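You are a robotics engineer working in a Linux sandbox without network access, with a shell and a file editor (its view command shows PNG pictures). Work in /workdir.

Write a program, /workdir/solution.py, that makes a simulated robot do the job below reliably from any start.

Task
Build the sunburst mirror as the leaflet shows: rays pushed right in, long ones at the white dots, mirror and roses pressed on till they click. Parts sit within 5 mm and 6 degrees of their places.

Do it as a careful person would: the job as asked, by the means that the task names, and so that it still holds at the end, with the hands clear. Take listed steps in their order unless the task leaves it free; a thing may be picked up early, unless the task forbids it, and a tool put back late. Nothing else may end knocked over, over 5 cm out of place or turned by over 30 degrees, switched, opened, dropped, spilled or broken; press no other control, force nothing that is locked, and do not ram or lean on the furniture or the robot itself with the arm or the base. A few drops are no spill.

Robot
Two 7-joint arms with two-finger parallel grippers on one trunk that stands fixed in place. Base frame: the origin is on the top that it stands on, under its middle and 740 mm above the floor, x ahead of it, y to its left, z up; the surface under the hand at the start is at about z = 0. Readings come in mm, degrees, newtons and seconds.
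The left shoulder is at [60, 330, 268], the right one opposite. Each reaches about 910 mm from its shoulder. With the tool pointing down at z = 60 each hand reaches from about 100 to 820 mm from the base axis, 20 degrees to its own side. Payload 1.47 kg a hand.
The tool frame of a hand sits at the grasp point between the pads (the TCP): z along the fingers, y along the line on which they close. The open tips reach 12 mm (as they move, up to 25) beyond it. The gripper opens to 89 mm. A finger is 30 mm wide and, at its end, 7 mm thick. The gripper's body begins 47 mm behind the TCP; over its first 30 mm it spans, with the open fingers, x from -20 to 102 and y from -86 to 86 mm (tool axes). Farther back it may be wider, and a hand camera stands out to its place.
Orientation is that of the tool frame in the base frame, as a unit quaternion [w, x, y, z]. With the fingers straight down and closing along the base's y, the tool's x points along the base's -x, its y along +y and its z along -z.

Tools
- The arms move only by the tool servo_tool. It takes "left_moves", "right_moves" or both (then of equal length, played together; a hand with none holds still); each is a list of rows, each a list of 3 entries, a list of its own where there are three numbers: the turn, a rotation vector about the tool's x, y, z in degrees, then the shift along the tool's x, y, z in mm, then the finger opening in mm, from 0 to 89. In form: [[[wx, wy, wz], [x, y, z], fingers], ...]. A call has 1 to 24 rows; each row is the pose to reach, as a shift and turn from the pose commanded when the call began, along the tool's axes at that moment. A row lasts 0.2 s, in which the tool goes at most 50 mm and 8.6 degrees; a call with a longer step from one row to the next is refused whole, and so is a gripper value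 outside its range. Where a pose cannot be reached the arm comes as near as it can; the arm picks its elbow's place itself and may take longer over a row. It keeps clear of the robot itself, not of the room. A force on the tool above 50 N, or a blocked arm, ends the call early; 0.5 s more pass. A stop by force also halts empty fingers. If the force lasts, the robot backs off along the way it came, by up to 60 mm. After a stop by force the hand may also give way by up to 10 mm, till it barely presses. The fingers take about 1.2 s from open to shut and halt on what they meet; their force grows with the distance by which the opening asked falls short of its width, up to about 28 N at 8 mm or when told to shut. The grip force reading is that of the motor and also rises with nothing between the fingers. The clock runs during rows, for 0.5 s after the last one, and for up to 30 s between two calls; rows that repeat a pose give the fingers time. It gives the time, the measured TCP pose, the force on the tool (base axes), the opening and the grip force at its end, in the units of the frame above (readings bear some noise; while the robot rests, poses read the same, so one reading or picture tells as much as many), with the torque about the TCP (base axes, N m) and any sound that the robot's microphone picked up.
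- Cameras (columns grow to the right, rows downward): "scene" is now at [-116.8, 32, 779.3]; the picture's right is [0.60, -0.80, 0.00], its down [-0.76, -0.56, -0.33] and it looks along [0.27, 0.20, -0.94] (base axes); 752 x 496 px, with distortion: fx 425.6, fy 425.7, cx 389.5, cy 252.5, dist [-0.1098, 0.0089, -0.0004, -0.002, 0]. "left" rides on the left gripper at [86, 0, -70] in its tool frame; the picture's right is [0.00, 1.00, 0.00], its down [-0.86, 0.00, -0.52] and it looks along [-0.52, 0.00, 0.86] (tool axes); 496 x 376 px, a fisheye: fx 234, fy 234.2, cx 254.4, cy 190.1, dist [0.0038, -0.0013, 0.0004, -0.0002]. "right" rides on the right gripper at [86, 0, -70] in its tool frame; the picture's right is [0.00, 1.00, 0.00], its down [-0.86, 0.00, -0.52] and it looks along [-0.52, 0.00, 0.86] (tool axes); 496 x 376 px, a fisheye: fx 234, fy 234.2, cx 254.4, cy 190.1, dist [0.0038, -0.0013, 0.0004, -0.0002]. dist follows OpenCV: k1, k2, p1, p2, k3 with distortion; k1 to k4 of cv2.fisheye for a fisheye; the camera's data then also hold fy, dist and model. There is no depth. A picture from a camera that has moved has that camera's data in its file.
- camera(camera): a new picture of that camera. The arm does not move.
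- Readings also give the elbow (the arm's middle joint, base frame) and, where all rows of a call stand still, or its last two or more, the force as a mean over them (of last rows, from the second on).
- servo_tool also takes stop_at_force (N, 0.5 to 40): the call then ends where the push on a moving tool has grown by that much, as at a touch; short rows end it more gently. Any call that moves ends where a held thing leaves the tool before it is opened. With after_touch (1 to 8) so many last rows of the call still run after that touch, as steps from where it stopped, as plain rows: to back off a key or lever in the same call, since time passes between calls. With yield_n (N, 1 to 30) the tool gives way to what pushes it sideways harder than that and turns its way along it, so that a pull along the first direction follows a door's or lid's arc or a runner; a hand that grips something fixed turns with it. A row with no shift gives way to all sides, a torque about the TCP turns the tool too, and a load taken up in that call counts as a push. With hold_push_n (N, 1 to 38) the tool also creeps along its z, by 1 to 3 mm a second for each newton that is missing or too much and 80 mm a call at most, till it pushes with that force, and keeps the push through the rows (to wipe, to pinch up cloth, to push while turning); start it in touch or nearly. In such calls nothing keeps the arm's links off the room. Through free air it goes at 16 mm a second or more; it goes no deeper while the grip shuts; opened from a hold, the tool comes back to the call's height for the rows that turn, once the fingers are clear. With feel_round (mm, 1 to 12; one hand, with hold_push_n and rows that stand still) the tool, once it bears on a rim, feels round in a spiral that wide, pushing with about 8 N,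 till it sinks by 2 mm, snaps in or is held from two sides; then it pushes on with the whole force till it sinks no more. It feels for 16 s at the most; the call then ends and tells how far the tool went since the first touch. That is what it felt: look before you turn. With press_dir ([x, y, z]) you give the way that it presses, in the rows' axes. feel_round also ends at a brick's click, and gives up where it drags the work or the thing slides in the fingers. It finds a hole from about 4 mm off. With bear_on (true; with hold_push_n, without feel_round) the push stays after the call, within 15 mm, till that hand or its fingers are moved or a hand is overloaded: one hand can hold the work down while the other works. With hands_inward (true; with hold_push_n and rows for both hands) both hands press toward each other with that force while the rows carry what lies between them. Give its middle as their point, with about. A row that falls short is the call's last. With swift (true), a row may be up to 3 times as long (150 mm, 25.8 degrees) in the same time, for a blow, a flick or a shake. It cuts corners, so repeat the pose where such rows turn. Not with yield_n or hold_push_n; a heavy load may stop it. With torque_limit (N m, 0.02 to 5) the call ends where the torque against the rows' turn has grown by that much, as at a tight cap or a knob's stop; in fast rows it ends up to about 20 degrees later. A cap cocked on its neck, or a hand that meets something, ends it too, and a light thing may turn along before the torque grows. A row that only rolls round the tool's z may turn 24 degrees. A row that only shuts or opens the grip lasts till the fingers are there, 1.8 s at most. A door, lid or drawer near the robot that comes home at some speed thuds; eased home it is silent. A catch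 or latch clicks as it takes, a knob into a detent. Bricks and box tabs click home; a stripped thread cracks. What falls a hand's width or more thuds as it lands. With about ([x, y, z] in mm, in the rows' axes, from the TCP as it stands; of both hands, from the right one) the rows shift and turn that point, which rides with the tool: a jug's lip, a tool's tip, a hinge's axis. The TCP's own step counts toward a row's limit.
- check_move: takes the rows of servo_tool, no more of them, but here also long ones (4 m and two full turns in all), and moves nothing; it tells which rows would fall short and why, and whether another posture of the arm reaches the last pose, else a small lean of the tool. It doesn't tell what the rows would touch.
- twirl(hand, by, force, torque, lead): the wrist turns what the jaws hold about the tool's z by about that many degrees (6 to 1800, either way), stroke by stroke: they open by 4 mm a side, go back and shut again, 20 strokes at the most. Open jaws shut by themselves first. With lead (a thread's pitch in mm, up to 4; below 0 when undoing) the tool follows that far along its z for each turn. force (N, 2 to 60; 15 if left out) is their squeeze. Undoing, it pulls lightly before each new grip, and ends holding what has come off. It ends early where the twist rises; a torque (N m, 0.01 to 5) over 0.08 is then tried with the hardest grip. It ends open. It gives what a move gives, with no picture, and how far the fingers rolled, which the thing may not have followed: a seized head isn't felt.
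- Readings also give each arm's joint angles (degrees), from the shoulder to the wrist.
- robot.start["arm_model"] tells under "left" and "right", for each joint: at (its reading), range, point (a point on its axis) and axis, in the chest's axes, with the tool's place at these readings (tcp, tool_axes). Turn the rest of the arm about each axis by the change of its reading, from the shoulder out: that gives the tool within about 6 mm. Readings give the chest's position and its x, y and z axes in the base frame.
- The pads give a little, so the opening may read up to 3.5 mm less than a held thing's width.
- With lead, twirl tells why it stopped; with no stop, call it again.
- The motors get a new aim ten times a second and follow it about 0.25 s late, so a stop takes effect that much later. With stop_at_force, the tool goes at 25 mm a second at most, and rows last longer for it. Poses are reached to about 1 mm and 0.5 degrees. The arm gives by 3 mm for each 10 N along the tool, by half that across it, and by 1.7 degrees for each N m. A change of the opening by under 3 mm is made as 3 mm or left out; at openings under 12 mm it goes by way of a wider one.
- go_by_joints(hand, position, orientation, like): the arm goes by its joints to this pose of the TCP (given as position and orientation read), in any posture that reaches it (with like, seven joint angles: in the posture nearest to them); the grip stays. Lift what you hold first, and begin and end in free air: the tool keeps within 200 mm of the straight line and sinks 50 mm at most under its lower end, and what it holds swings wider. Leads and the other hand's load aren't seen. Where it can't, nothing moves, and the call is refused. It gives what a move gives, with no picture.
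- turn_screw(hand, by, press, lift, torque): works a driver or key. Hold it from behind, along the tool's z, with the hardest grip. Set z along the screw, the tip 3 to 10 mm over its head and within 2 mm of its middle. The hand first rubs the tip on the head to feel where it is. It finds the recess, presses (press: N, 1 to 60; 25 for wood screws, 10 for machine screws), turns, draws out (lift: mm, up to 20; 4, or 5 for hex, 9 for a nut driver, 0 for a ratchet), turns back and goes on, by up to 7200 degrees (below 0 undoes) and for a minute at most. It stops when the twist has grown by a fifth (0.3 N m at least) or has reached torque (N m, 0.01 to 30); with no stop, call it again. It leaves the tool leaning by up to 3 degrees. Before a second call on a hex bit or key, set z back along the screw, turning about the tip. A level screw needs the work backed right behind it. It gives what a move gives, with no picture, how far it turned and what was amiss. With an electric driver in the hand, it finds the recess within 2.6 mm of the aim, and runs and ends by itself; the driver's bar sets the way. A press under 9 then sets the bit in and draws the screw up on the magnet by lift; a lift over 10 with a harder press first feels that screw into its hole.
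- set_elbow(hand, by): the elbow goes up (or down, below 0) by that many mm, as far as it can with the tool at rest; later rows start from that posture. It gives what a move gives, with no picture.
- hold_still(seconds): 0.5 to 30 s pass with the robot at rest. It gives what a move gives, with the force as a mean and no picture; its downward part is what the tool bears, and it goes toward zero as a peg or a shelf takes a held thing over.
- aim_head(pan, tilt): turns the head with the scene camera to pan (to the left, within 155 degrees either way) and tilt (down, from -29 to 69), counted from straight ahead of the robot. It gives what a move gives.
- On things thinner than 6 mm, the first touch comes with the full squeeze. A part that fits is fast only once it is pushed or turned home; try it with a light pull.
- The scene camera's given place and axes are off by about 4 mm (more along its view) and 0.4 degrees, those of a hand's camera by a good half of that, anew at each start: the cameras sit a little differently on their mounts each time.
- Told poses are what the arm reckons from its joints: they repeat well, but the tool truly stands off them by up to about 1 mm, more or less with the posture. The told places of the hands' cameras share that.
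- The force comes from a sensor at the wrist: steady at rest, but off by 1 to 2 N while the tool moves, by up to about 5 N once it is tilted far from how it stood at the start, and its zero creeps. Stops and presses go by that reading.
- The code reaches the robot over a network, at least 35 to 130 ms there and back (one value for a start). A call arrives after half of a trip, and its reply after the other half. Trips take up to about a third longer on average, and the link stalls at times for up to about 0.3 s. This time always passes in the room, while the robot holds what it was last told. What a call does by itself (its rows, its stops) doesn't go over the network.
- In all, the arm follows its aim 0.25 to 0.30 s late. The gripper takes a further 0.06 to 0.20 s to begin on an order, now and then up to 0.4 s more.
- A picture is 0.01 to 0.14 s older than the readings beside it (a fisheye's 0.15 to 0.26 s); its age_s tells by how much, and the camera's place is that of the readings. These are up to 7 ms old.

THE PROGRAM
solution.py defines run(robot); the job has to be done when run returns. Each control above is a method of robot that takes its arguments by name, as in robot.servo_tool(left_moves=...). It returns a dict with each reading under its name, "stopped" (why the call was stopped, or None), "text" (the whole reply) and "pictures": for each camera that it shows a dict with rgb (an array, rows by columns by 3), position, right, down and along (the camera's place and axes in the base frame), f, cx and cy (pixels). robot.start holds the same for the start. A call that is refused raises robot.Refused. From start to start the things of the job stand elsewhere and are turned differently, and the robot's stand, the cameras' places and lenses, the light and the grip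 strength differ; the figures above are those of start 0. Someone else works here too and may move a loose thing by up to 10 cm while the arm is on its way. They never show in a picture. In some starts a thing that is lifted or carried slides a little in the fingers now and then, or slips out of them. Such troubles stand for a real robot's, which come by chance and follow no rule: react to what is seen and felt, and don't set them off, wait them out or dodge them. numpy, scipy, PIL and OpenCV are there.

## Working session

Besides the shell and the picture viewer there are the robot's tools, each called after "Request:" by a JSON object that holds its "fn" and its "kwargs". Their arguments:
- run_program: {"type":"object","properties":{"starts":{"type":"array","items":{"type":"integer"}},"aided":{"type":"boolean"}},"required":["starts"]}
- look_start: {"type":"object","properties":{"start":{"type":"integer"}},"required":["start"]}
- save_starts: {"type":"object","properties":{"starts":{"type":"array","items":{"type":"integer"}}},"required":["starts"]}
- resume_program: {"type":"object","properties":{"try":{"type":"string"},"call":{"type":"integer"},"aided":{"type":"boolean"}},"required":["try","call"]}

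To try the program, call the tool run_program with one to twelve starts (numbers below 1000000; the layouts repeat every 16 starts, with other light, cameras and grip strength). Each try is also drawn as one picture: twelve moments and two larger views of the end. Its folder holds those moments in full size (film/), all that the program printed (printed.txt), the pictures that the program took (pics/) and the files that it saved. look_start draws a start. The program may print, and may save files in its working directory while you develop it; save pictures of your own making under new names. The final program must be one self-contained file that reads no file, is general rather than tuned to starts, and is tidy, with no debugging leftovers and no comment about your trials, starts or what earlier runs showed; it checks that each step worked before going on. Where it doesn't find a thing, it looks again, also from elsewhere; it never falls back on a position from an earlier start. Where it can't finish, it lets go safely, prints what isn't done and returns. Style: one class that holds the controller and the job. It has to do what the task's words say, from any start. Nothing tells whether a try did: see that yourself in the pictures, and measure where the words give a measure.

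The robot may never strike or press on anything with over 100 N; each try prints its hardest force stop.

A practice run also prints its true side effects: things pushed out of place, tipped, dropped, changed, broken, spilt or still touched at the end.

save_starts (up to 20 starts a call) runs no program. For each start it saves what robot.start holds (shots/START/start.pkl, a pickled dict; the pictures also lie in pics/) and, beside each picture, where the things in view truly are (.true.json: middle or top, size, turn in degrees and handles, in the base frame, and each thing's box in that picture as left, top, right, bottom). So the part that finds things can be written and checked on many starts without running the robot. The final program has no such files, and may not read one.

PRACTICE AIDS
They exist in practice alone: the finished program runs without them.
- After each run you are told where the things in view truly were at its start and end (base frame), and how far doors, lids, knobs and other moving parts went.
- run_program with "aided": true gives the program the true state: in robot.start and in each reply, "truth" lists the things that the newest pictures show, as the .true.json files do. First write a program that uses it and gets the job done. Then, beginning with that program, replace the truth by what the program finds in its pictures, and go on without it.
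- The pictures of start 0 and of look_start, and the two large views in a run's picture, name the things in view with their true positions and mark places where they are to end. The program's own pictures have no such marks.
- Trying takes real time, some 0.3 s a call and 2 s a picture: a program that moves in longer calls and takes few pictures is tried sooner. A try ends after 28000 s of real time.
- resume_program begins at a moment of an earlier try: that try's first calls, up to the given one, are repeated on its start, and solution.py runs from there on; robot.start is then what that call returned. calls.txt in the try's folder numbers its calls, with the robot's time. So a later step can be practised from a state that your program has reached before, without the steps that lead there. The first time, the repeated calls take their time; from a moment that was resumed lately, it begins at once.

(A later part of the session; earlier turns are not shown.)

View /workdir/pics/a.png

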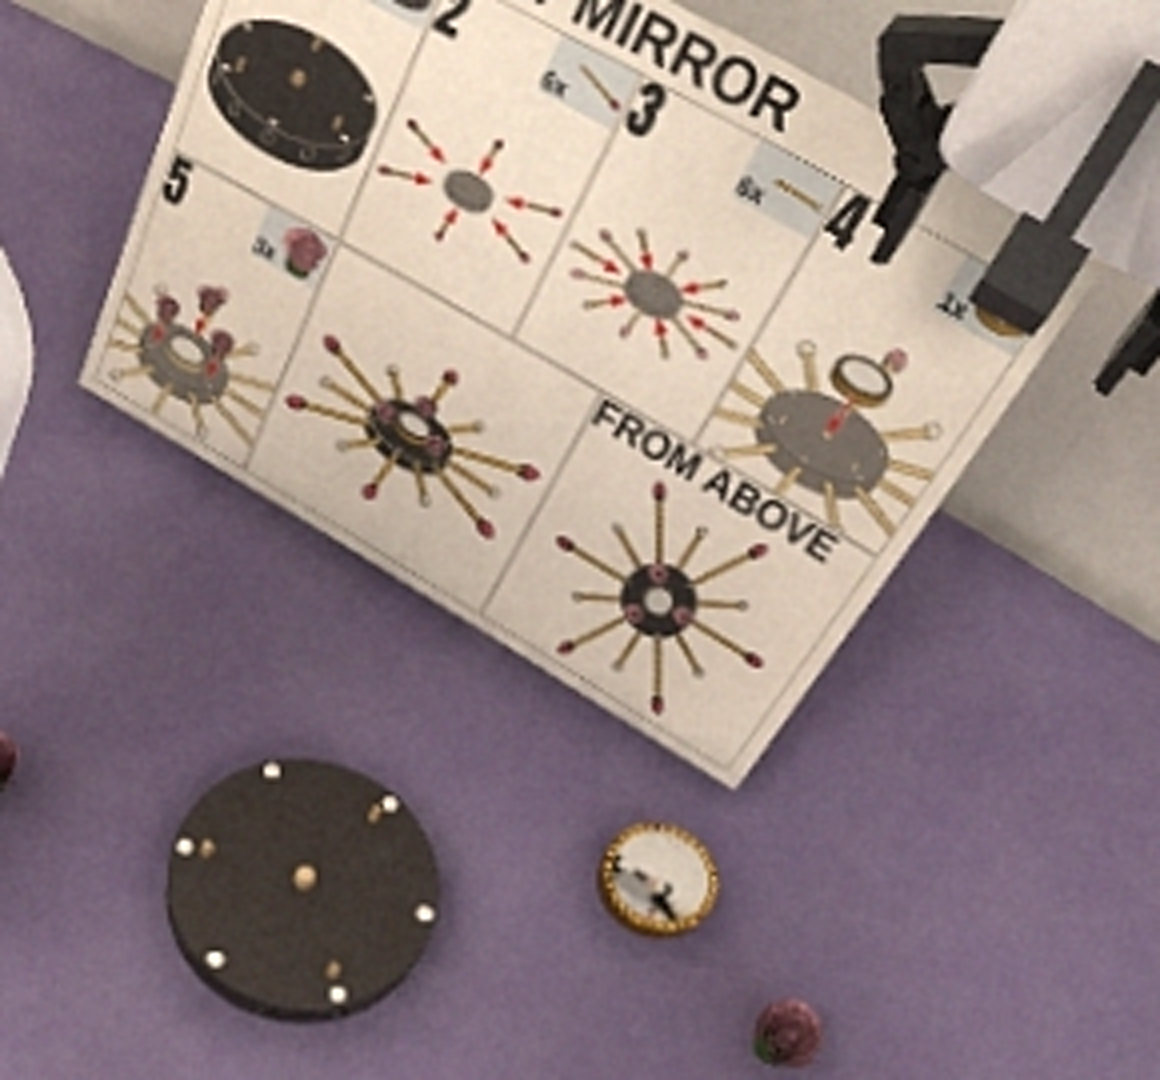

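View /workdir/pics/m0.png

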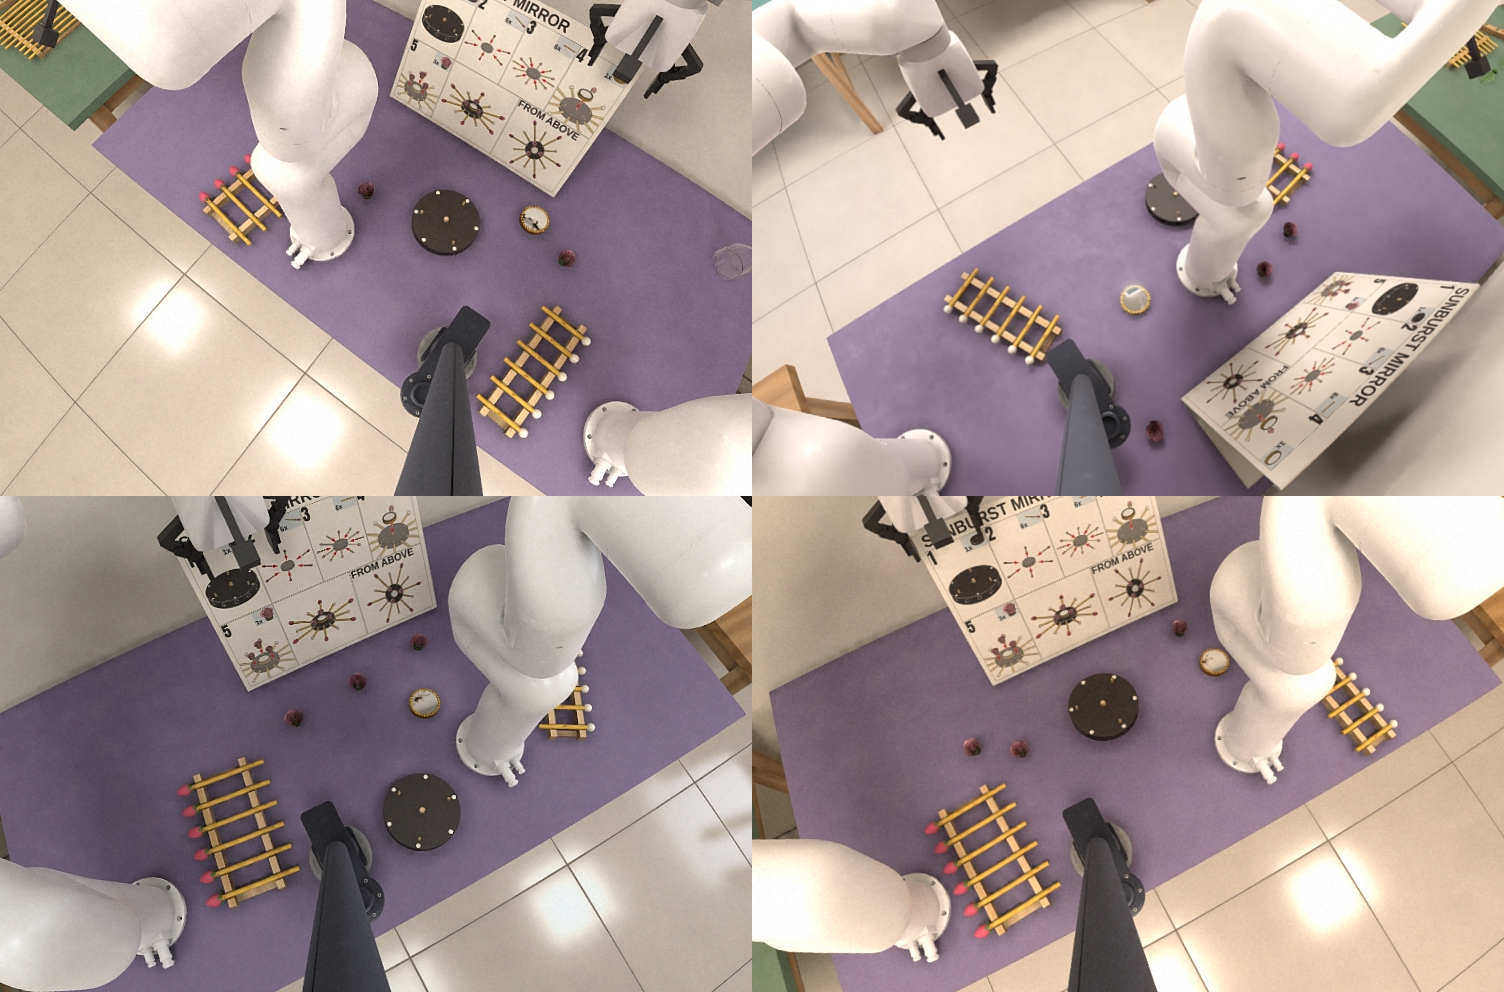

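View /workdir/pics/m1.png

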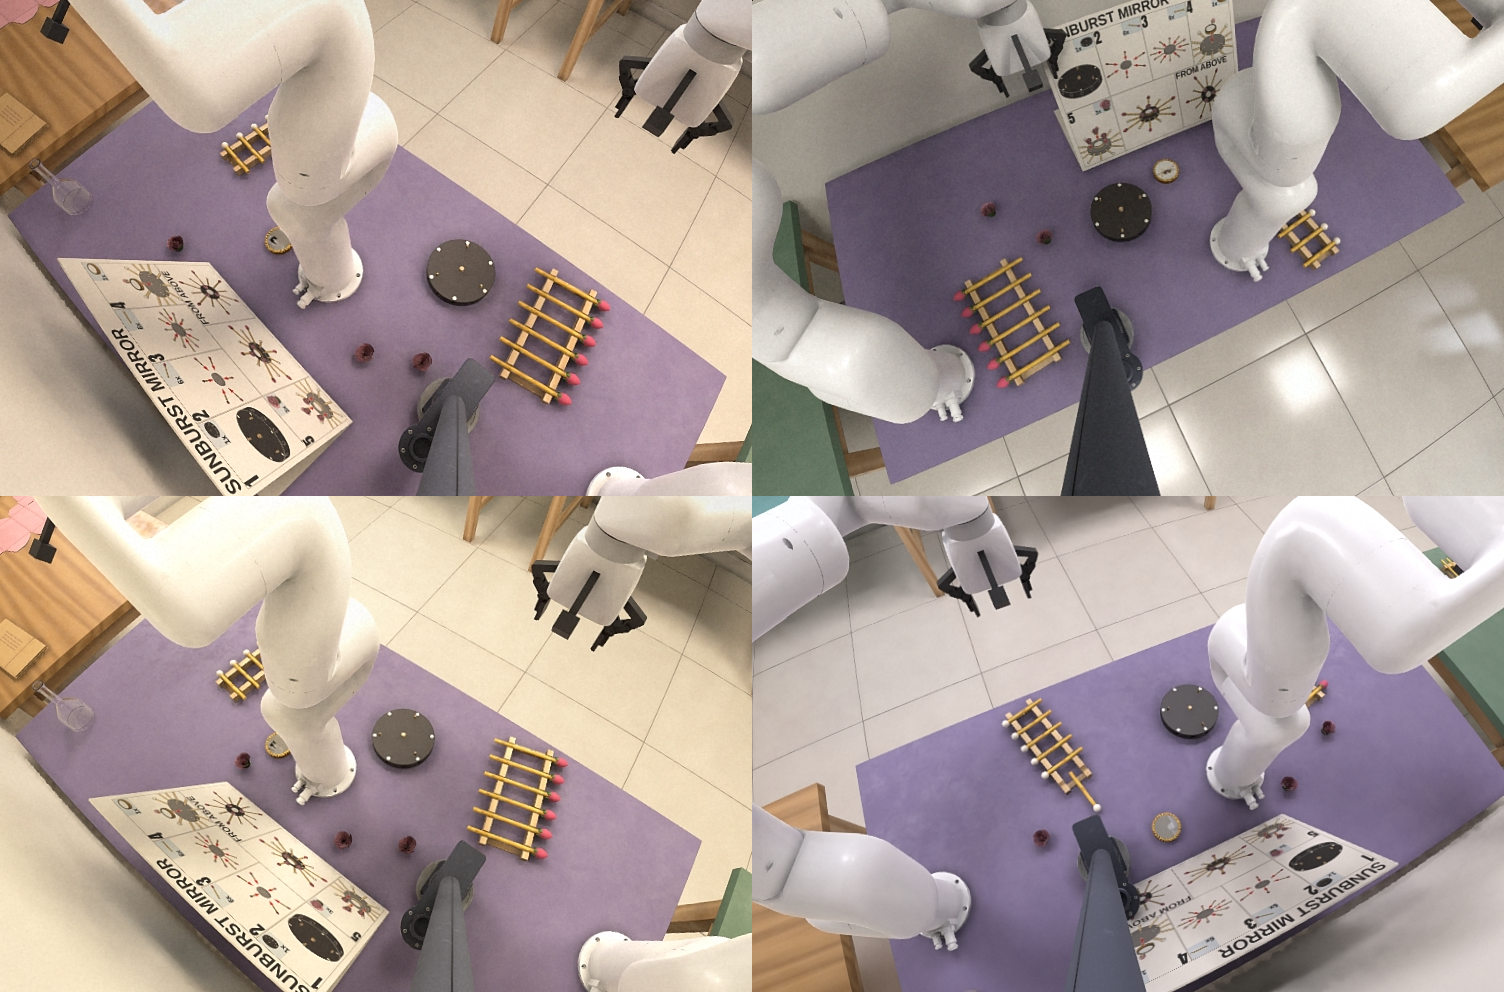

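View /workdir/pics/m2.png

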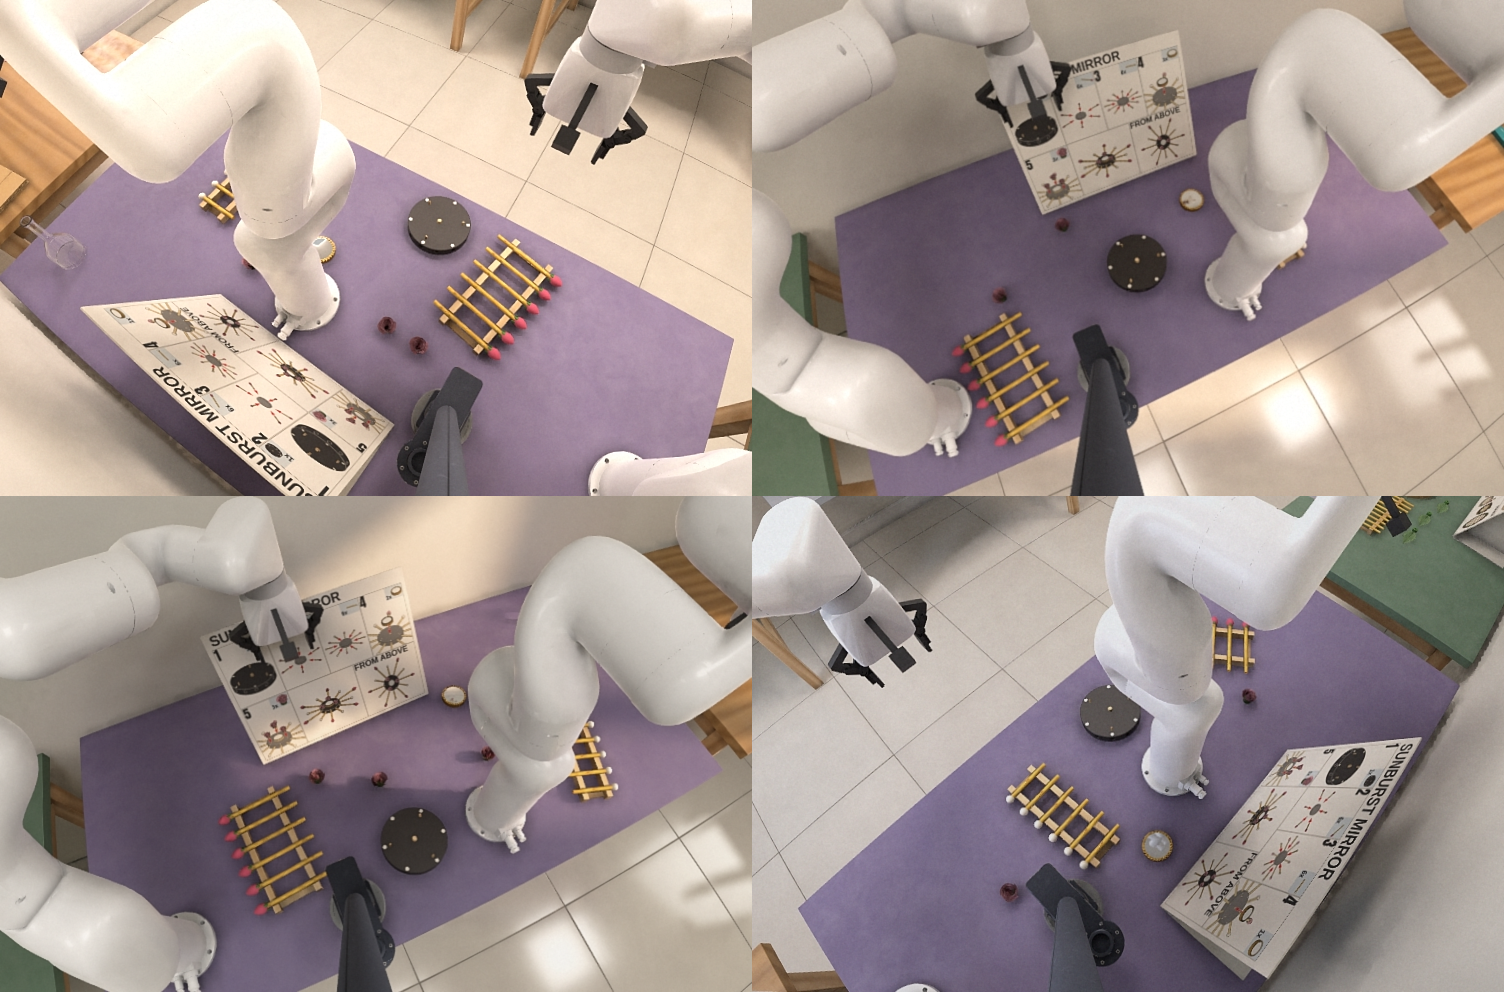

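View /workdir/pics/m3.png

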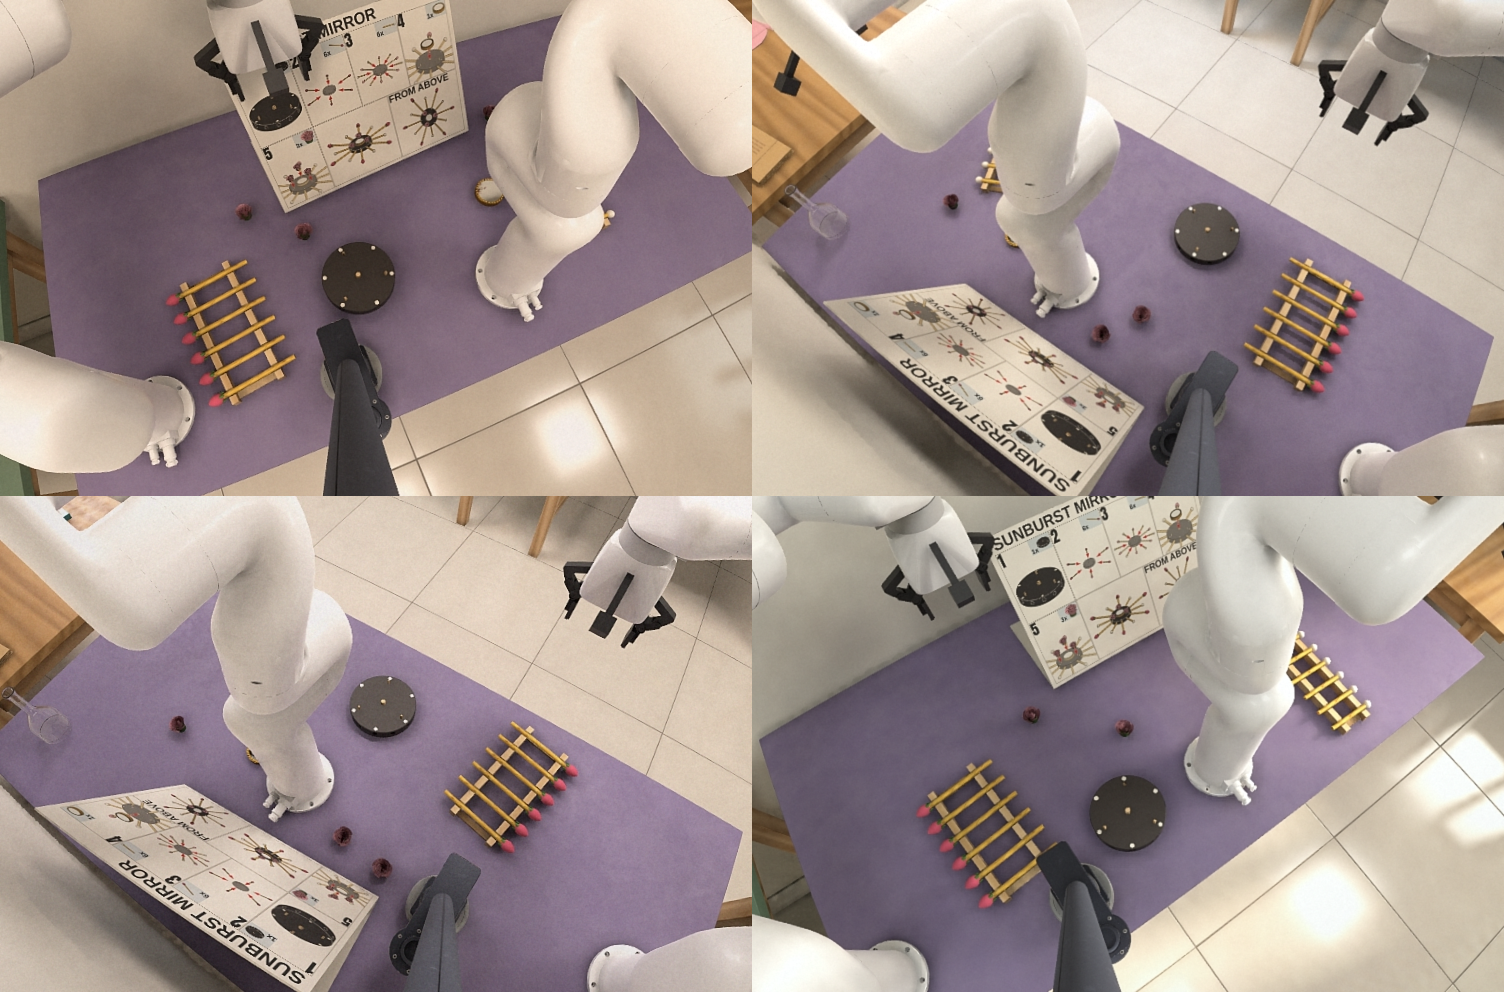

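```bash
cd /workdir; cat > lst.py <<'E'
import json,pickle,glob,numpy as np
for s in range(16):
    th={}
    for f in glob.glob(f'shots/{s}/pics/*.true.json'):
        d=json.load(open(f))
        for t in d['things']:
            th[(t['name'],tuple(t['centre']))]=t
    st=pickle.load(open(f'shots/{s}/start.pkl','rb'))
    g={}
    for k in sorted(th): g.setdefault(k[0],[]).append(th[k])
    o=f'{s}: '
    for n,l in g.items():
        if 'ray' in n: o+=f" {n[:5]} n{len(l)} {np.mean([t['centre'][:2] for t in l],0).round()} y{l[0]['yaw']} L{l[0]['size'][0]}"
        else: o+=f" {n.split()[-1]} "+' '.join(str([int(x) for x in t['centre'][:2]]) for t in l)+f" s{l[0]['size'][0]}"
    print(o)
E
python3 lst.py
```

```text
0:  long  n6 [ 62. 487.] y83.0 L161.0 rose [174, 307] [252, 427] s33.0 mirror [326, 4] s58.0 short n6 [  74. -141.] y-94.0 L106.0 hub [214, 144] s132.0
1:  long  n6 [ 199. -598.] y-80.0 L161.0 rose [-17, -418] [19, -527] s33.0 mirror [89, -169] s58.0 short n6 [214.  64.] y115.0 L106.0 hub [228, -376] s132.0
2:  long  n6 [124. 140.] y84.0 L161.0 rose [265, -33] [279, -169] s33.0 mirror [185, -262] s58.0 short n6 [ 103. -520.] y-119.0 L106.0 hub [6, -155] s132.0
3:  long  n6 [ 81. 174.] y95.0 L161.0 rose [237, 53] [282, 129] s33.0 mirror [231, -359] s58.0 short n6 [  49. -540.] y-85.0 L106.0 hub [245, -122] s132.0
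4:  long  n6 [232. -70.] y-82.0 L161.0 rose [-18, 171] [36, 83] s33.0 mirror [42, 455] s58.0 short n6 [216. 662.] y82.0 L106.0 hub [221, 135] s132.0
5:  long  n6 [108. 166.] y98.0 L161.0 rose [243, 40] [357, 130] s33.0 mirror [281, -265] s58.0 short n6 [  61. -459.] y-80.0 L106.0 hub [229, -131] s132.0
6:  long  n6 [241. -25.] y-75.0 L161.0 rose [-37, 205] [28, 100] s33.0 mirror [42, 444] s58.0 short n6 [184. 620.] y83.0 L106.0 hub [208, 239] s132.0
7:  long  n6 [ 234. -546.] y-75.0 L161.0 rose [-19, -416] [55, -576] s33.0 mirror [14, -141] s58.0 short n6 [283.  15.] y-167.0 L106.0 hub [230, -306] s132.0
8:  long  n6 [264.  17.] y-102.0 L161.0 rose [92, 99] [94, 169] s33.0 mirror [161, 370] s58.0 short n6 [223. 619.] y87.0 L106.0 hub [340, 194] s132.0
9:  long  n6 [ 70. 178.] y99.0 L161.0 rose [238, 145] [344, -36] s33.0 mirror [285, -344] s58.0 short n6 [ 164. -471.] y-87.0 L106.0 hub [188, -155] s132.0
10:  long  n6 [174. 114.] y96.0 L161.0 rose [221, -138] [282, -17] s33.0 mirror [355, -389] s58.0 short n6 [ 104. -583.] y-108.0 L106.0 hub [74, -149] s132.0
11:  long  n6 [ 216. -626.] y-54.0 L161.0 rose [45, -572] [81, -449] s33.0 mirror [-29, -187] s58.0 short n6 [ 148. -104.] y94.0 L106.0 hub [242, -332] s132.0
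12:  long  n6 [152. 174.] y99.0 L161.0 rose [280, -6] [363, 87] s33.0 mirror [230, -375] s58.0 short n6 [ 196. -536.] y-94.0 L106.0 hub [159, -71] s132.0
13:  long  n6 [241. -97.] y-88.0 L161.0 rose [6, 205] [78, 166] s33.0 mirror [79, 470] s58.0 short n6 [234. 628.] y115.0 L106.0 hub [295, 155] s132.0
14:  long  n6 [267.  -7.] y-101.0 L161.0 rose [6, 110] [13, 198] s33.0 mirror [67, 429] s58.0 short n6 [247. 517.] y101.0 L106.0 hub [275, 287] s132.0
15:  long  n6 [188.  80.] y96.0 L161.0 rose [212, -225] [337, -96] s33.0 mirror [256, -513] s58.0 short n6 [  85. -607.] y-91.0 L106.0 hub [76, -140] s132.0
```

```bash
cd /workdir; mkdir -p dev; cat > dev/base.py <<'E'
import numpy as np, cv2, json, pickle, time, os
from scipy.spatial.transform import Rotation as Rot
def q2R(q): return Rot.from_quat([q[1],q[2],q[3],q[0]]).as_matrix()
def R2q(R):
    q=Rot.from_matrix(R).as_quat(); return [q[3],q[0],q[1],q[2]]
def down(yaw,pitch=0,roll=0):
    "tool x (camera side) points to yaw"
    c,s=np.cos(np.radians(yaw)),np.sin(np.radians(yaw))
    R=np.array([[c,s,0],[s,-c,0],[0,0,-1.]])
    return R@Rot.from_euler('yx',[pitch,roll],degrees=True).as_matrix()
class B:
    def __init__(s,robot):
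        s.r=robot; s.st=dict(robot.start); s.cmd={}; s.g={}
        for h in('left','right'): s.sync(h); s.g[h]=min(89,s.st[h+'_grip_width'])
    def sync(s,h): s.cmd[h]=s.pose(h)
    def pose(s,h): return np.array(s.st[h+'_position'],float),q2R(s.st[h+'_orientation'])
    def up(s,o,v=False):
        s.st.update(o)
        if v: print(o['text'])
        elif o.get('stopped'): print('STOP',o['stopped'])
        return o
    def rows(s,h,p,R,g,step=45,ang=8,n=None):
        p0,R0=s.cmd[h]; d=R0.T@(np.array(p)-p0); w=Rot.from_matrix(R0.T@R).as_rotvec(degrees=True)
        n=n or max(1,int(np.ceil(max(np.linalg.norm(d)/step,np.linalg.norm(w)/ang))))
        return [[(w*k/n).tolist(),(d*k/n).tolist(),g] for k in range(1,n+1)]
    def go(s,h,p=None,R=None,g=None,step=45,v=False,**kw):
        if g is None: g=s.g[h]
        s.g[h]=g
        p=s.cmd[h][0] if p is None else np.array(p,float); R=s.cmd[h][1] if R is None else R
        while True:
            rows=s.rows(h,p,R,g,step); r=rows[:24]
            o=s.up(s.r.servo_tool(**{h+'_moves':r},**kw),v)
            p0,R0=s.cmd[h]
            s.cmd[h]=(p0+R0@r[-1][1],R0@Rot.from_rotvec(r[-1][0],degrees=True).as_matrix())
            if o['stopped']: s.sync(h); return o
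            if len(rows)<=24: return o
    def chk(s,h,p,R,n=1):
        return s.r.check_move(**{h+'_moves':s.rows(h,p,R,s.g[h],n=n)})
    def joints(s,h,p,R,like=None,v=False):
        kw={} if like is None else {'like':list(like)}
        o=s.up(s.r.go_by_joints(hand=h,position=list(map(float,p)),orientation=R2q(R),**kw),v); s.sync(h); return o
    def pic(s,c): return s.r.camera(camera=c)
E
cat > dev/e1.py <<'E'
def run(robot):
    b=B(robot)
    print(os.getcwd(), os.listdir('.'))
    print(robot.start['truth'])
    o=b.go('left',[330,0,300],v=True); print(o.keys(), o['pictures'].keys())
    o=b.go('left',[300,-122,120],v=True)
    o=b.pic('left'); print(o.keys(), o['text'],o.get('truth'))
    o=b.go('left',[270,-122,60]); b.pic('left')
    print(b.chk('left',[245,-30,30],down(90))['text'])
    b.go('left',[245,-30,100],down(90))
    b.go('left',[245,-30,30],down(90),v=True); b.pic('left')
    b.go('left',[245,-30,30],down(90,-25),v=True); b.pic('left')
    b.go('left',[245,-30,100],down(90))
    b.go('left',[237,53,60],down(90)); b.pic('left')
    b.go('left',[237,53,30],down(90)); b.pic('left')
    b.go('left',[237,53,100],down(90))
    b.go('left',[181,182,100],down(95),v=True); b.pic('left')
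    for p in ([181,182,20],[61,172,20],[-19,165,20]):
        o=b.chk('left',p,down(95)); print(p,o)
    o=robot.aim_head(pan=0,tilt=69); print(o['text'],o['pictures'].keys()); b.pic('scene')
    o=robot.aim_head(pan=90,tilt=69); b.pic('scene')
    b.go('left',[330,0,300],down(90))
    b.go('left',[330,0,300],down(0,-20),v=True);b.pic('left')
E
cat dev/base.py dev/e1.py > solution.py
```

```text
(no output)
```

Request:
{"fn": "run_program", "kwargs": {"starts": [3], "aided": true}}

```text
start 3: the program ran to its end; ended at 25 s after 29 calls; force stops 0; side effects: none; picture: runs/002_start3/film.png
truly, at the start (base frame, mm): sunburst hub middle [245.0, -122.0, 16.0], turned -167.0 degrees; long rosebud ray middle [-19.0, 165.0, 18.0], turned 95.0 degrees; long rosebud ray middle [21.0, 169.0, 18.0], turned 95.0 degrees; long rosebud ray middle [61.0, 172.0, 18.0], turned 95.0 degrees; long rosebud ray middle [101.0, 175.0, 18.0], turned 95.0 degrees; long rosebud ray middle [141.0, 179.0, 18.0], turned 95.0 degrees; long rosebud ray middle [181.0, 182.0, 18.0], turned 95.0 degrees; short pearl ray middle [-51.0, -548.0, 18.0], turned -85.0 degrees; short pearl ray middle [-11.0, -545.0, 18.0], turned -85.0 degrees; short pearl ray middle [29.0, -541.0, 18.0], turned -85.0 degrees; short pearl ray middle [69.0, -538.0, 18.0], turned -85.0 degrees; short pearl ray middle [109.0, -534.0, 18.0], turned -85.0 degrees; short pearl ray middle [148.0, -531.0, 18.0], turned -85.0 degrees; round gilt mirror middle [231.0, -359.0, 6.0], turned 73.0 degrees; pink paper rose middle [237.0, 53.0, 15.0], turned -105.0 degrees; pink paper rose middle [282.0, 129.0, 15.0], turned -170.0 degrees
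truly, at the end (base frame, mm): sunburst hub middle [245.0, -122.0, 16.0], turned -167.0 degrees; long rosebud ray middle [-19.0, 165.0, 18.0], turned 95.0 degrees; long rosebud ray middle [21.0, 169.0, 18.0], turned 95.0 degrees; long rosebud ray middle [61.0, 172.0, 18.0], turned 95.0 degrees; long rosebud ray middle [101.0, 175.0, 18.0], turned 95.0 degrees; long rosebud ray middle [141.0, 179.0, 18.0], turned 95.0 degrees; long rosebud ray middle [181.0, 182.0, 18.0], turned 95.0 degrees; short pearl ray middle [-51.0, -548.0, 18.0], turned -85.0 degrees; short pearl ray middle [-11.0, -545.0, 18.0], turned -85.0 degrees; short pearl ray middle [29.0, -541.0, 18.0], turned -85.0 degrees; short pearl ray middle [69.0, -538.0, 18.0], turned -85.0 degrees; short pearl ray middle [109.0, -534.0, 18.0], turned -85.0 degrees; short pearl ray middle [148.0, -531.0, 18.0], turned -85.0 degrees; round gilt mirror middle [231.0, -359.0, 6.0], turned 73.0 degrees; pink paper rose middle [237.0, 53.0, 15.0], turned -105.0 degrees; pink paper rose middle [282.0, 129.0, 15.0], turned -170.0 degrees
538.0, 18.0], 'size': [106.0, 16.0, 16.0], 'yaw': -85.0, 'tilt': 0, 'foot_top_z': [10.0, 26.0]}, {'name': 'short pearl ray', 'centre': [109.0, -534.0, 18.0], 'size': [106.0, 16.0, 16.0], 'yaw': -85.0, 'tilt': 0, 'foot_top_z': [10.0, 26.0]}, {'name': 'short pearl ray', 'centre': [148.0, -531.0, 18.0], 'size': [106.0, 16.0, 16.0], 'yaw': -85.0, 'tilt': 0, 'foot_top_z': [10.0, 26.0]}, {'name': 'round gilt mirror', 'centre': [231.0, -359.0, 6.0], 'size': [58.0, 58.0, 11.0], 'yaw': 73.0, 'tilt': 0, 'foot_top_z': [0.0, 11.0]}, {'name': 'pink paper rose', 'centre': [237.0, 53.0, 15.0], 'size': [33.0, 33.0, 29.0], 'yaw': -105.0, 'tilt': 0, 'foot_top_z': [0.0, 29.0]}, {'name': 'pink paper rose',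 'centre': [282.0, 129.0, 15.0], 'size': [33.0, 33.0, 29.0], 'yaw': -170.0, 'tilt': 0, 'foot_top_z': [0.0, 29.0]}], 'pictures': {}}
t: 19.1
left_position: [195.1, 149.7, 99.7]
left_orientation: [0.002, 0.684, 0.73, 0.001]
left_ft_force: [0.1, -0.1, -0.1]
left_moment: [0.01, 0.02, 0.0]
left_grip_width: 88.8
left_grip_force: 0.0
left_joint angles: [-73.9, 69.3, 119.7, 169.4, -57.6, 74.8, -169.7]
left_elbow: [177.1, 572.0, 396.0]
right_position: [68.8, -730.0, 334.4]
right_orientation: [0.0, -0.002, 1.0, 0.001]
right_ft_force: [0.0, -0.1, 0.4]
right_moment: [0.03, -0.01, 0.0]
right_grip_width: 88.8
right_grip_force: 0.0
right_joint angles: [-84.1, -15.2, -3.9, 115.2, -1.1, 80.1, 92.1]
right_elbow: [54.1, -304.0, 565.0]
chest position: [0.2, 0.0, 268.0]
chest axes: [[1.0, 0.0, 0.0], [0.0, 1.0, 0.0], [0.0, 0.0, 1.0]]
head pan, tilt: [-0.1, 68.8] dict_keys([])
t: 24.7
left_position: [339.6, -35.4, 299.3]
left_orientation: [0.001, 0.78, 0.625, -0.029]
left_ft_force: [0.1, -0.5, -0.2]
left_moment: [0.06, -0.01, 0.0]
left_grip_width: 88.8
left_grip_force: 0.0
left_joint angles: [12.7, 102.3, 149.0, 101.4, -91.4, 146.9, -175.4]
left_elbow: [343.1, 238.1, 249.8]
left hand out of reach, approached as far as the arm can: row 2 (row 2: joint 7 at its end (1 is at the shoulder); short by 1.0 mm and 3.0 degrees)
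right_position: [68.8, -730.0, 334.4]
right_orientation: [-0.001, -0.002, 1.0, 0.001]
right_ft_force: [0.0, 0.1, 0.4]
right_moment: [-0.01, 0.0, -0.01]
right_grip_width: 88.8
right_grip_force: 0.1
right_joint angles: [-84.1, -15.2, -3.9, 115.2, -1.1, 80.1, 92.1]
right_elbow: [54.0, -304.1, 564.7]
left joints allow a turn about the tool's z of: [0.0, -340.0]
chest position: [0.2, 0.0, 268.0]
chest axes: [[1.0, 0.0, 0.0], [0.0, 1.0, 0.0], [0.0, 0.0, 1.0]]
head pan, tilt: [90.0, 68.8]
```

```bash
cd /workdir; ls runs/*/ runs/*/pics; grep -v "^right\|^chest\|^head" runs/002_start3/printed.txt | cut -c1-420; cat runs/002_start3/calls.txt | cut -c1-200 | head -8
```

```text
runs/002_start3/:
calls.txt
film
film.png
pics
printed.txt
solution.py

runs/002_start3/pics:
000_left.json
000_left.png
000_right.json
000_right.png
000_scene.json
000_scene.png
003_left.json
003_left.png
005_left.json
005_left.png
010_left.json
010_left.png
012_left.json
012_left.png
016_left.json
016_left.png
018_left.json
018_left.png
021_left.json
021_left.png
027_scene.json
027_scene.png
029_scene.json
029_scene.png
032_left.json
032_left.png
/workdir/runs/002_start3 ['.link', 'solution.py', 'printed.txt', 'pics']
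[{'name': 'sunburst hub', 'centre': [245.0, -122.0, 16.0], 'size': [132.0, 132.0, 33.0], 'yaw': -167.0, 'tilt': 0, 'foot_top_z': [0.0, 33.0]}, {'name': 'long rosebud ray', 'centre': [-19.0, 165.0, 18.0], 'size': [161.0, 20.0, 20.0], 'yaw': 95.0, 'tilt': 0, 'foot_top_z': [8.0, 28.0]}, {'name': 'long rosebud ray', 'centre': [21.0, 169.0, 18.0], 'size': [161.0, 20.0, 20.0], 'yaw': 95.0, 'tilt': 0, 'foot_top_z': [8.0, 28
t: 1.4
left_position: [329.7, 0.1, 299.9]
left_orientation: [0.001, 0.0, 1.0, 0.0]
left_ft_force: [0.1, 0.0, 0.0]
left_moment: [0.01, 0.02, 0.0]
left_grip_width: 88.8
left_grip_force: 0.0
left_joint angles: [28.5, -11.1, 20.3, 116.2, 3.9, 74.2, -132.6]
left_elbow: [44.2, 318.0, 564.9]
left joints allow a turn about the tool's z of: [40.0, -350.0]
dict_keys(['stopped', 'text', 't', 'left_position', 'left_orientation', 'left_ft_force', 'left_moment', 'left_grip_width', 'left_grip_force', 'left_joint angles', 'left_elbow', 'right_position', 'right_orientation', 'right_ft_force', 'right_moment', 'right_grip_width', 'right_grip_force', 'right_joint angles', 'right_elbow', "left joints allow a turn about the tool's z of", 'chest position', 'chest axes', 'head pan, 
t: 3.0
left_position: [299.7, -122.4, 120.9]
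left_orientation: [0.0, 0.0, 1.0, 0.001]
left_ft_force: [0.5, -0.2, 0.2]
left_moment: [0.01, 0.07, 0.0]
left_grip_width: 88.8
left_grip_force: 0.1
left_joint angles: [36.9, 17.2, 26.8, 115.9, -10.1, 49.3, -110.8]
left_elbow: [150.9, 232.0, 534.2]
left joints allow a turn about the tool's z of: [90.0, -300.0]
dict_keys(['stopped', 'text', 'taken', 'truth', 'pictures']) taken [{'name': 'sunburst hub', 'centre': [245.0, -122.0, 16.0], 'size': [132.0, 132.0, 33.0], 'yaw': -167.0, 'tilt': 0, 'foot_top_z': [0.0, 33.0]}, {'name': 'long rosebud ray', 'centre': [-19.0, 165.0, 18.0], 'size': [161.0, 20.0, 20.0], 'yaw': 95.0, 'tilt': 0, 'foot_top_z': [8.0, 28.0]}, {'name': 'long rosebud ray', 'centre': [21.0, 169.0, 18.0], 'size': 
every row is in reach
t: 8.8
left_position: [244.7, -30.0, 29.8]
left_orientation: [0.0, 0.708, 0.707, -0.001]
left_ft_force: [0.0, 0.1, 0.1]
left_moment: [-0.02, 0.0, 0.01]
left_grip_width: 88.8
left_grip_force: 0.1
left_joint angles: [-13.9, 40.5, 74.2, 138.0, -58.8, 46.7, -166.0]
left_elbow: [267.0, 328.9, 481.0]
left joints allow a turn about the tool's z of: [10.0, -360.0]
t: 10.4
left_position: [245.5, -29.5, 30.2]
left_orientation: [0.153, 0.689, 0.692, -0.153]
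left_ft_force: [-0.2, 0.0, 0.4]
left_moment: [0.02, -0.02, 0.01]
left_grip_width: 88.8
left_grip_force: 0.0
left_joint angles: [-24.9, 38.4, 66.1, 148.1, -92.6, 13.5, -147.7]
left_elbow: [260.0, 370.0, 484.9]
left joints allow a turn about the tool's z of: [30.0, -330.0]
t: 17.0
left_position: [195.1, 149.8, 99.8]
left_orientation: [0.002, 0.684, 0.73, 0.001]
left_ft_force: [0.2, 0.0, 0.0]
left_moment: [0.0, 0.04, 0.0]
left_grip_width: 88.8
left_grip_force: 0.0
left_joint angles: [-73.9, 69.4, 119.8, 169.5, -57.6, 74.8, -169.6]
left_elbow: [177.1, 572.0, 396.0]
left hand out of reach, approached as far as the arm can: row 4 (row 4: the arm would meet the robot's body; short by 35.0 mm and 1.0 degrees)
left joints allow a turn about the tool's z of: [10.0, -360.0]
[181, 182, 20] {'stopped': None, 'text': "left hand would fall short: row 1 (row 1: the arm would meet the robot's body; short by 60.0 mm and 0.0 degrees; another posture of the arm reaches the last pose)", 'left hand would fall short': "row 1 (row 1: the arm would meet the robot's body; short by 60.0 mm and 0.0 degrees; another posture of the arm reaches the last pose)", 'truth': [{'name': 'sunburst hub', 'centre': 
[61, 172, 20] {'stopped': None, 'text': "left hand would fall short: row 1 (row 1: the arm would meet the robot's body; short by 145.0 mm and 0.0 degrees; another posture of the arm reaches the last pose)", 'left hand would fall short': "row 1 (row 1: the arm would meet the robot's body; short by 145.0 mm and 0.0 degrees; another posture of the arm reaches the last pose)", 'truth': [{'name': 'sunburst hub', 'centre':
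[-19, 165, 20] {'stopped': None, 'text': "left hand would fall short: row 1 (row 1: the arm would meet the robot's body; short by 215.0 mm and 0.0 degrees; another posture of the arm reaches the last pose)", 'left hand would fall short': "row 1 (row 1: the arm would meet the robot's body; short by 215.0 mm and 0.0 degrees; another posture of the arm reaches the last pose)", 'truth': [{'name': 'sunburst hub', 'centre'
t: 19.1
left_position: [195.1, 149.7, 99.7]
left_orientation: [0.002, 0.684, 0.73, 0.001]
left_ft_force: [0.1, -0.1, -0.1]
left_moment: [0.01, 0.02, 0.0]
left_grip_width: 88.8
left_grip_force: 0.0
left_joint angles: [-73.9, 69.3, 119.7, 169.4, -57.6, 74.8, -169.7]
left_elbow: [177.1, 572.0, 396.0]
t: 24.7
left_position: [339.6, -35.4, 299.3]
left_orientation: [0.001, 0.78, 0.625, -0.029]
left_ft_force: [0.1, -0.5, -0.2]
left_moment: [0.06, -0.01, 0.0]
left_grip_width: 88.8
left_grip_force: 0.0
left_joint angles: [12.7, 102.3, 149.0, 101.4, -91.4, 146.9, -175.4]
left_elbow: [343.1, 238.1, 249.8]
left hand out of reach, approached as far as the arm can: row 2 (row 2: joint 7 at its end (1 is at the shoulder); short by 1.0 mm and 3.0 degrees)
left joints allow a turn about the tool's z of: [0.0, -340.0]
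1 1.4 s servo_tool
2 3.0 s servo_tool
3 3.2 s camera
4 4.2 s servo_tool
5 4.4 s camera
6 4.5 s check_move
7 7.7 s servo_tool
8 8.8 s servo_tool
```

View /workdir/runs/002_start3/film.png

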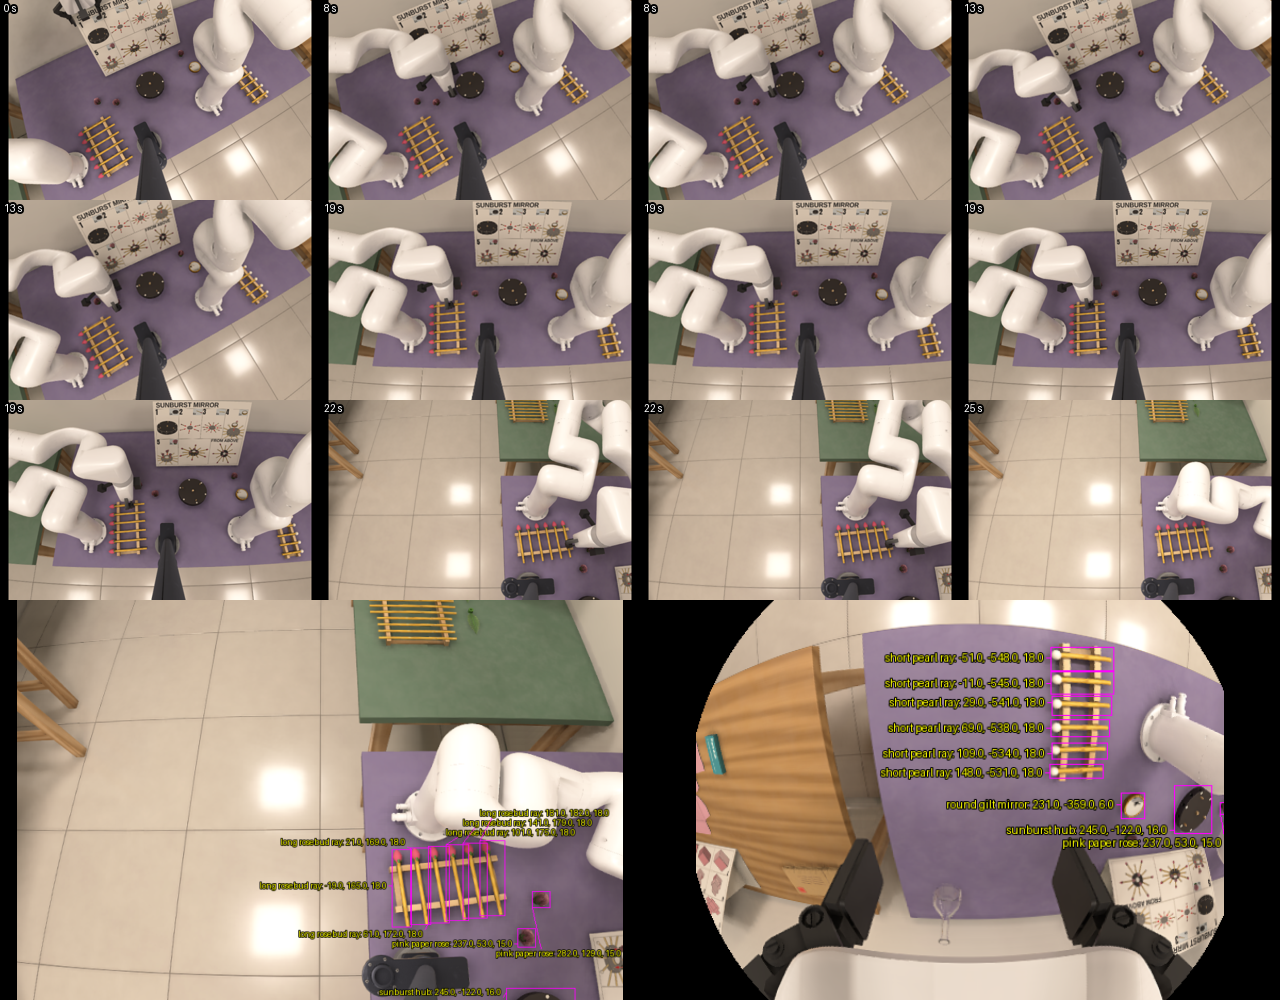

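```bash
cd /workdir; cat > dev/mont.py <<'E'
import sys,cv2,numpy as np
# mont.py out cols scale files...
out,cols,sc=sys.argv[1],int(sys.argv[2]),float(sys.argv[3])
ims=[]
for f in sys.argv[4:]:
    im=cv2.imread(f); im=cv2.resize(im,None,fx=sc,fy=sc,interpolation=cv2.INTER_CUBIC if sc>1 else cv2.INTER_AREA)
    cv2.putText(im,f.split('/')[-1][:-4],(2,12),0,0.45,(0,255,0),1); ims.append(im)
h=max(i.shape[0] for i in ims); w=max(i.shape[1] for i in ims)
rows=-(-len(ims)//cols); M=np.zeros((rows*h,cols*w,3),np.uint8)
for k,i in enumerate(ims): M[k//cols*h:k//cols*h+i.shape[0],k%cols*w:k%cols*w+i.shape[1]]=i
cv2.imwrite(out,M)
E
P=runs/002_start3/pics; python3 dev/mont.py pics/a.png 2 1.6 $P/005_left.png $P/010_left.png $P/018_left.png $P/021_left.png
```

```text
(no output)
```

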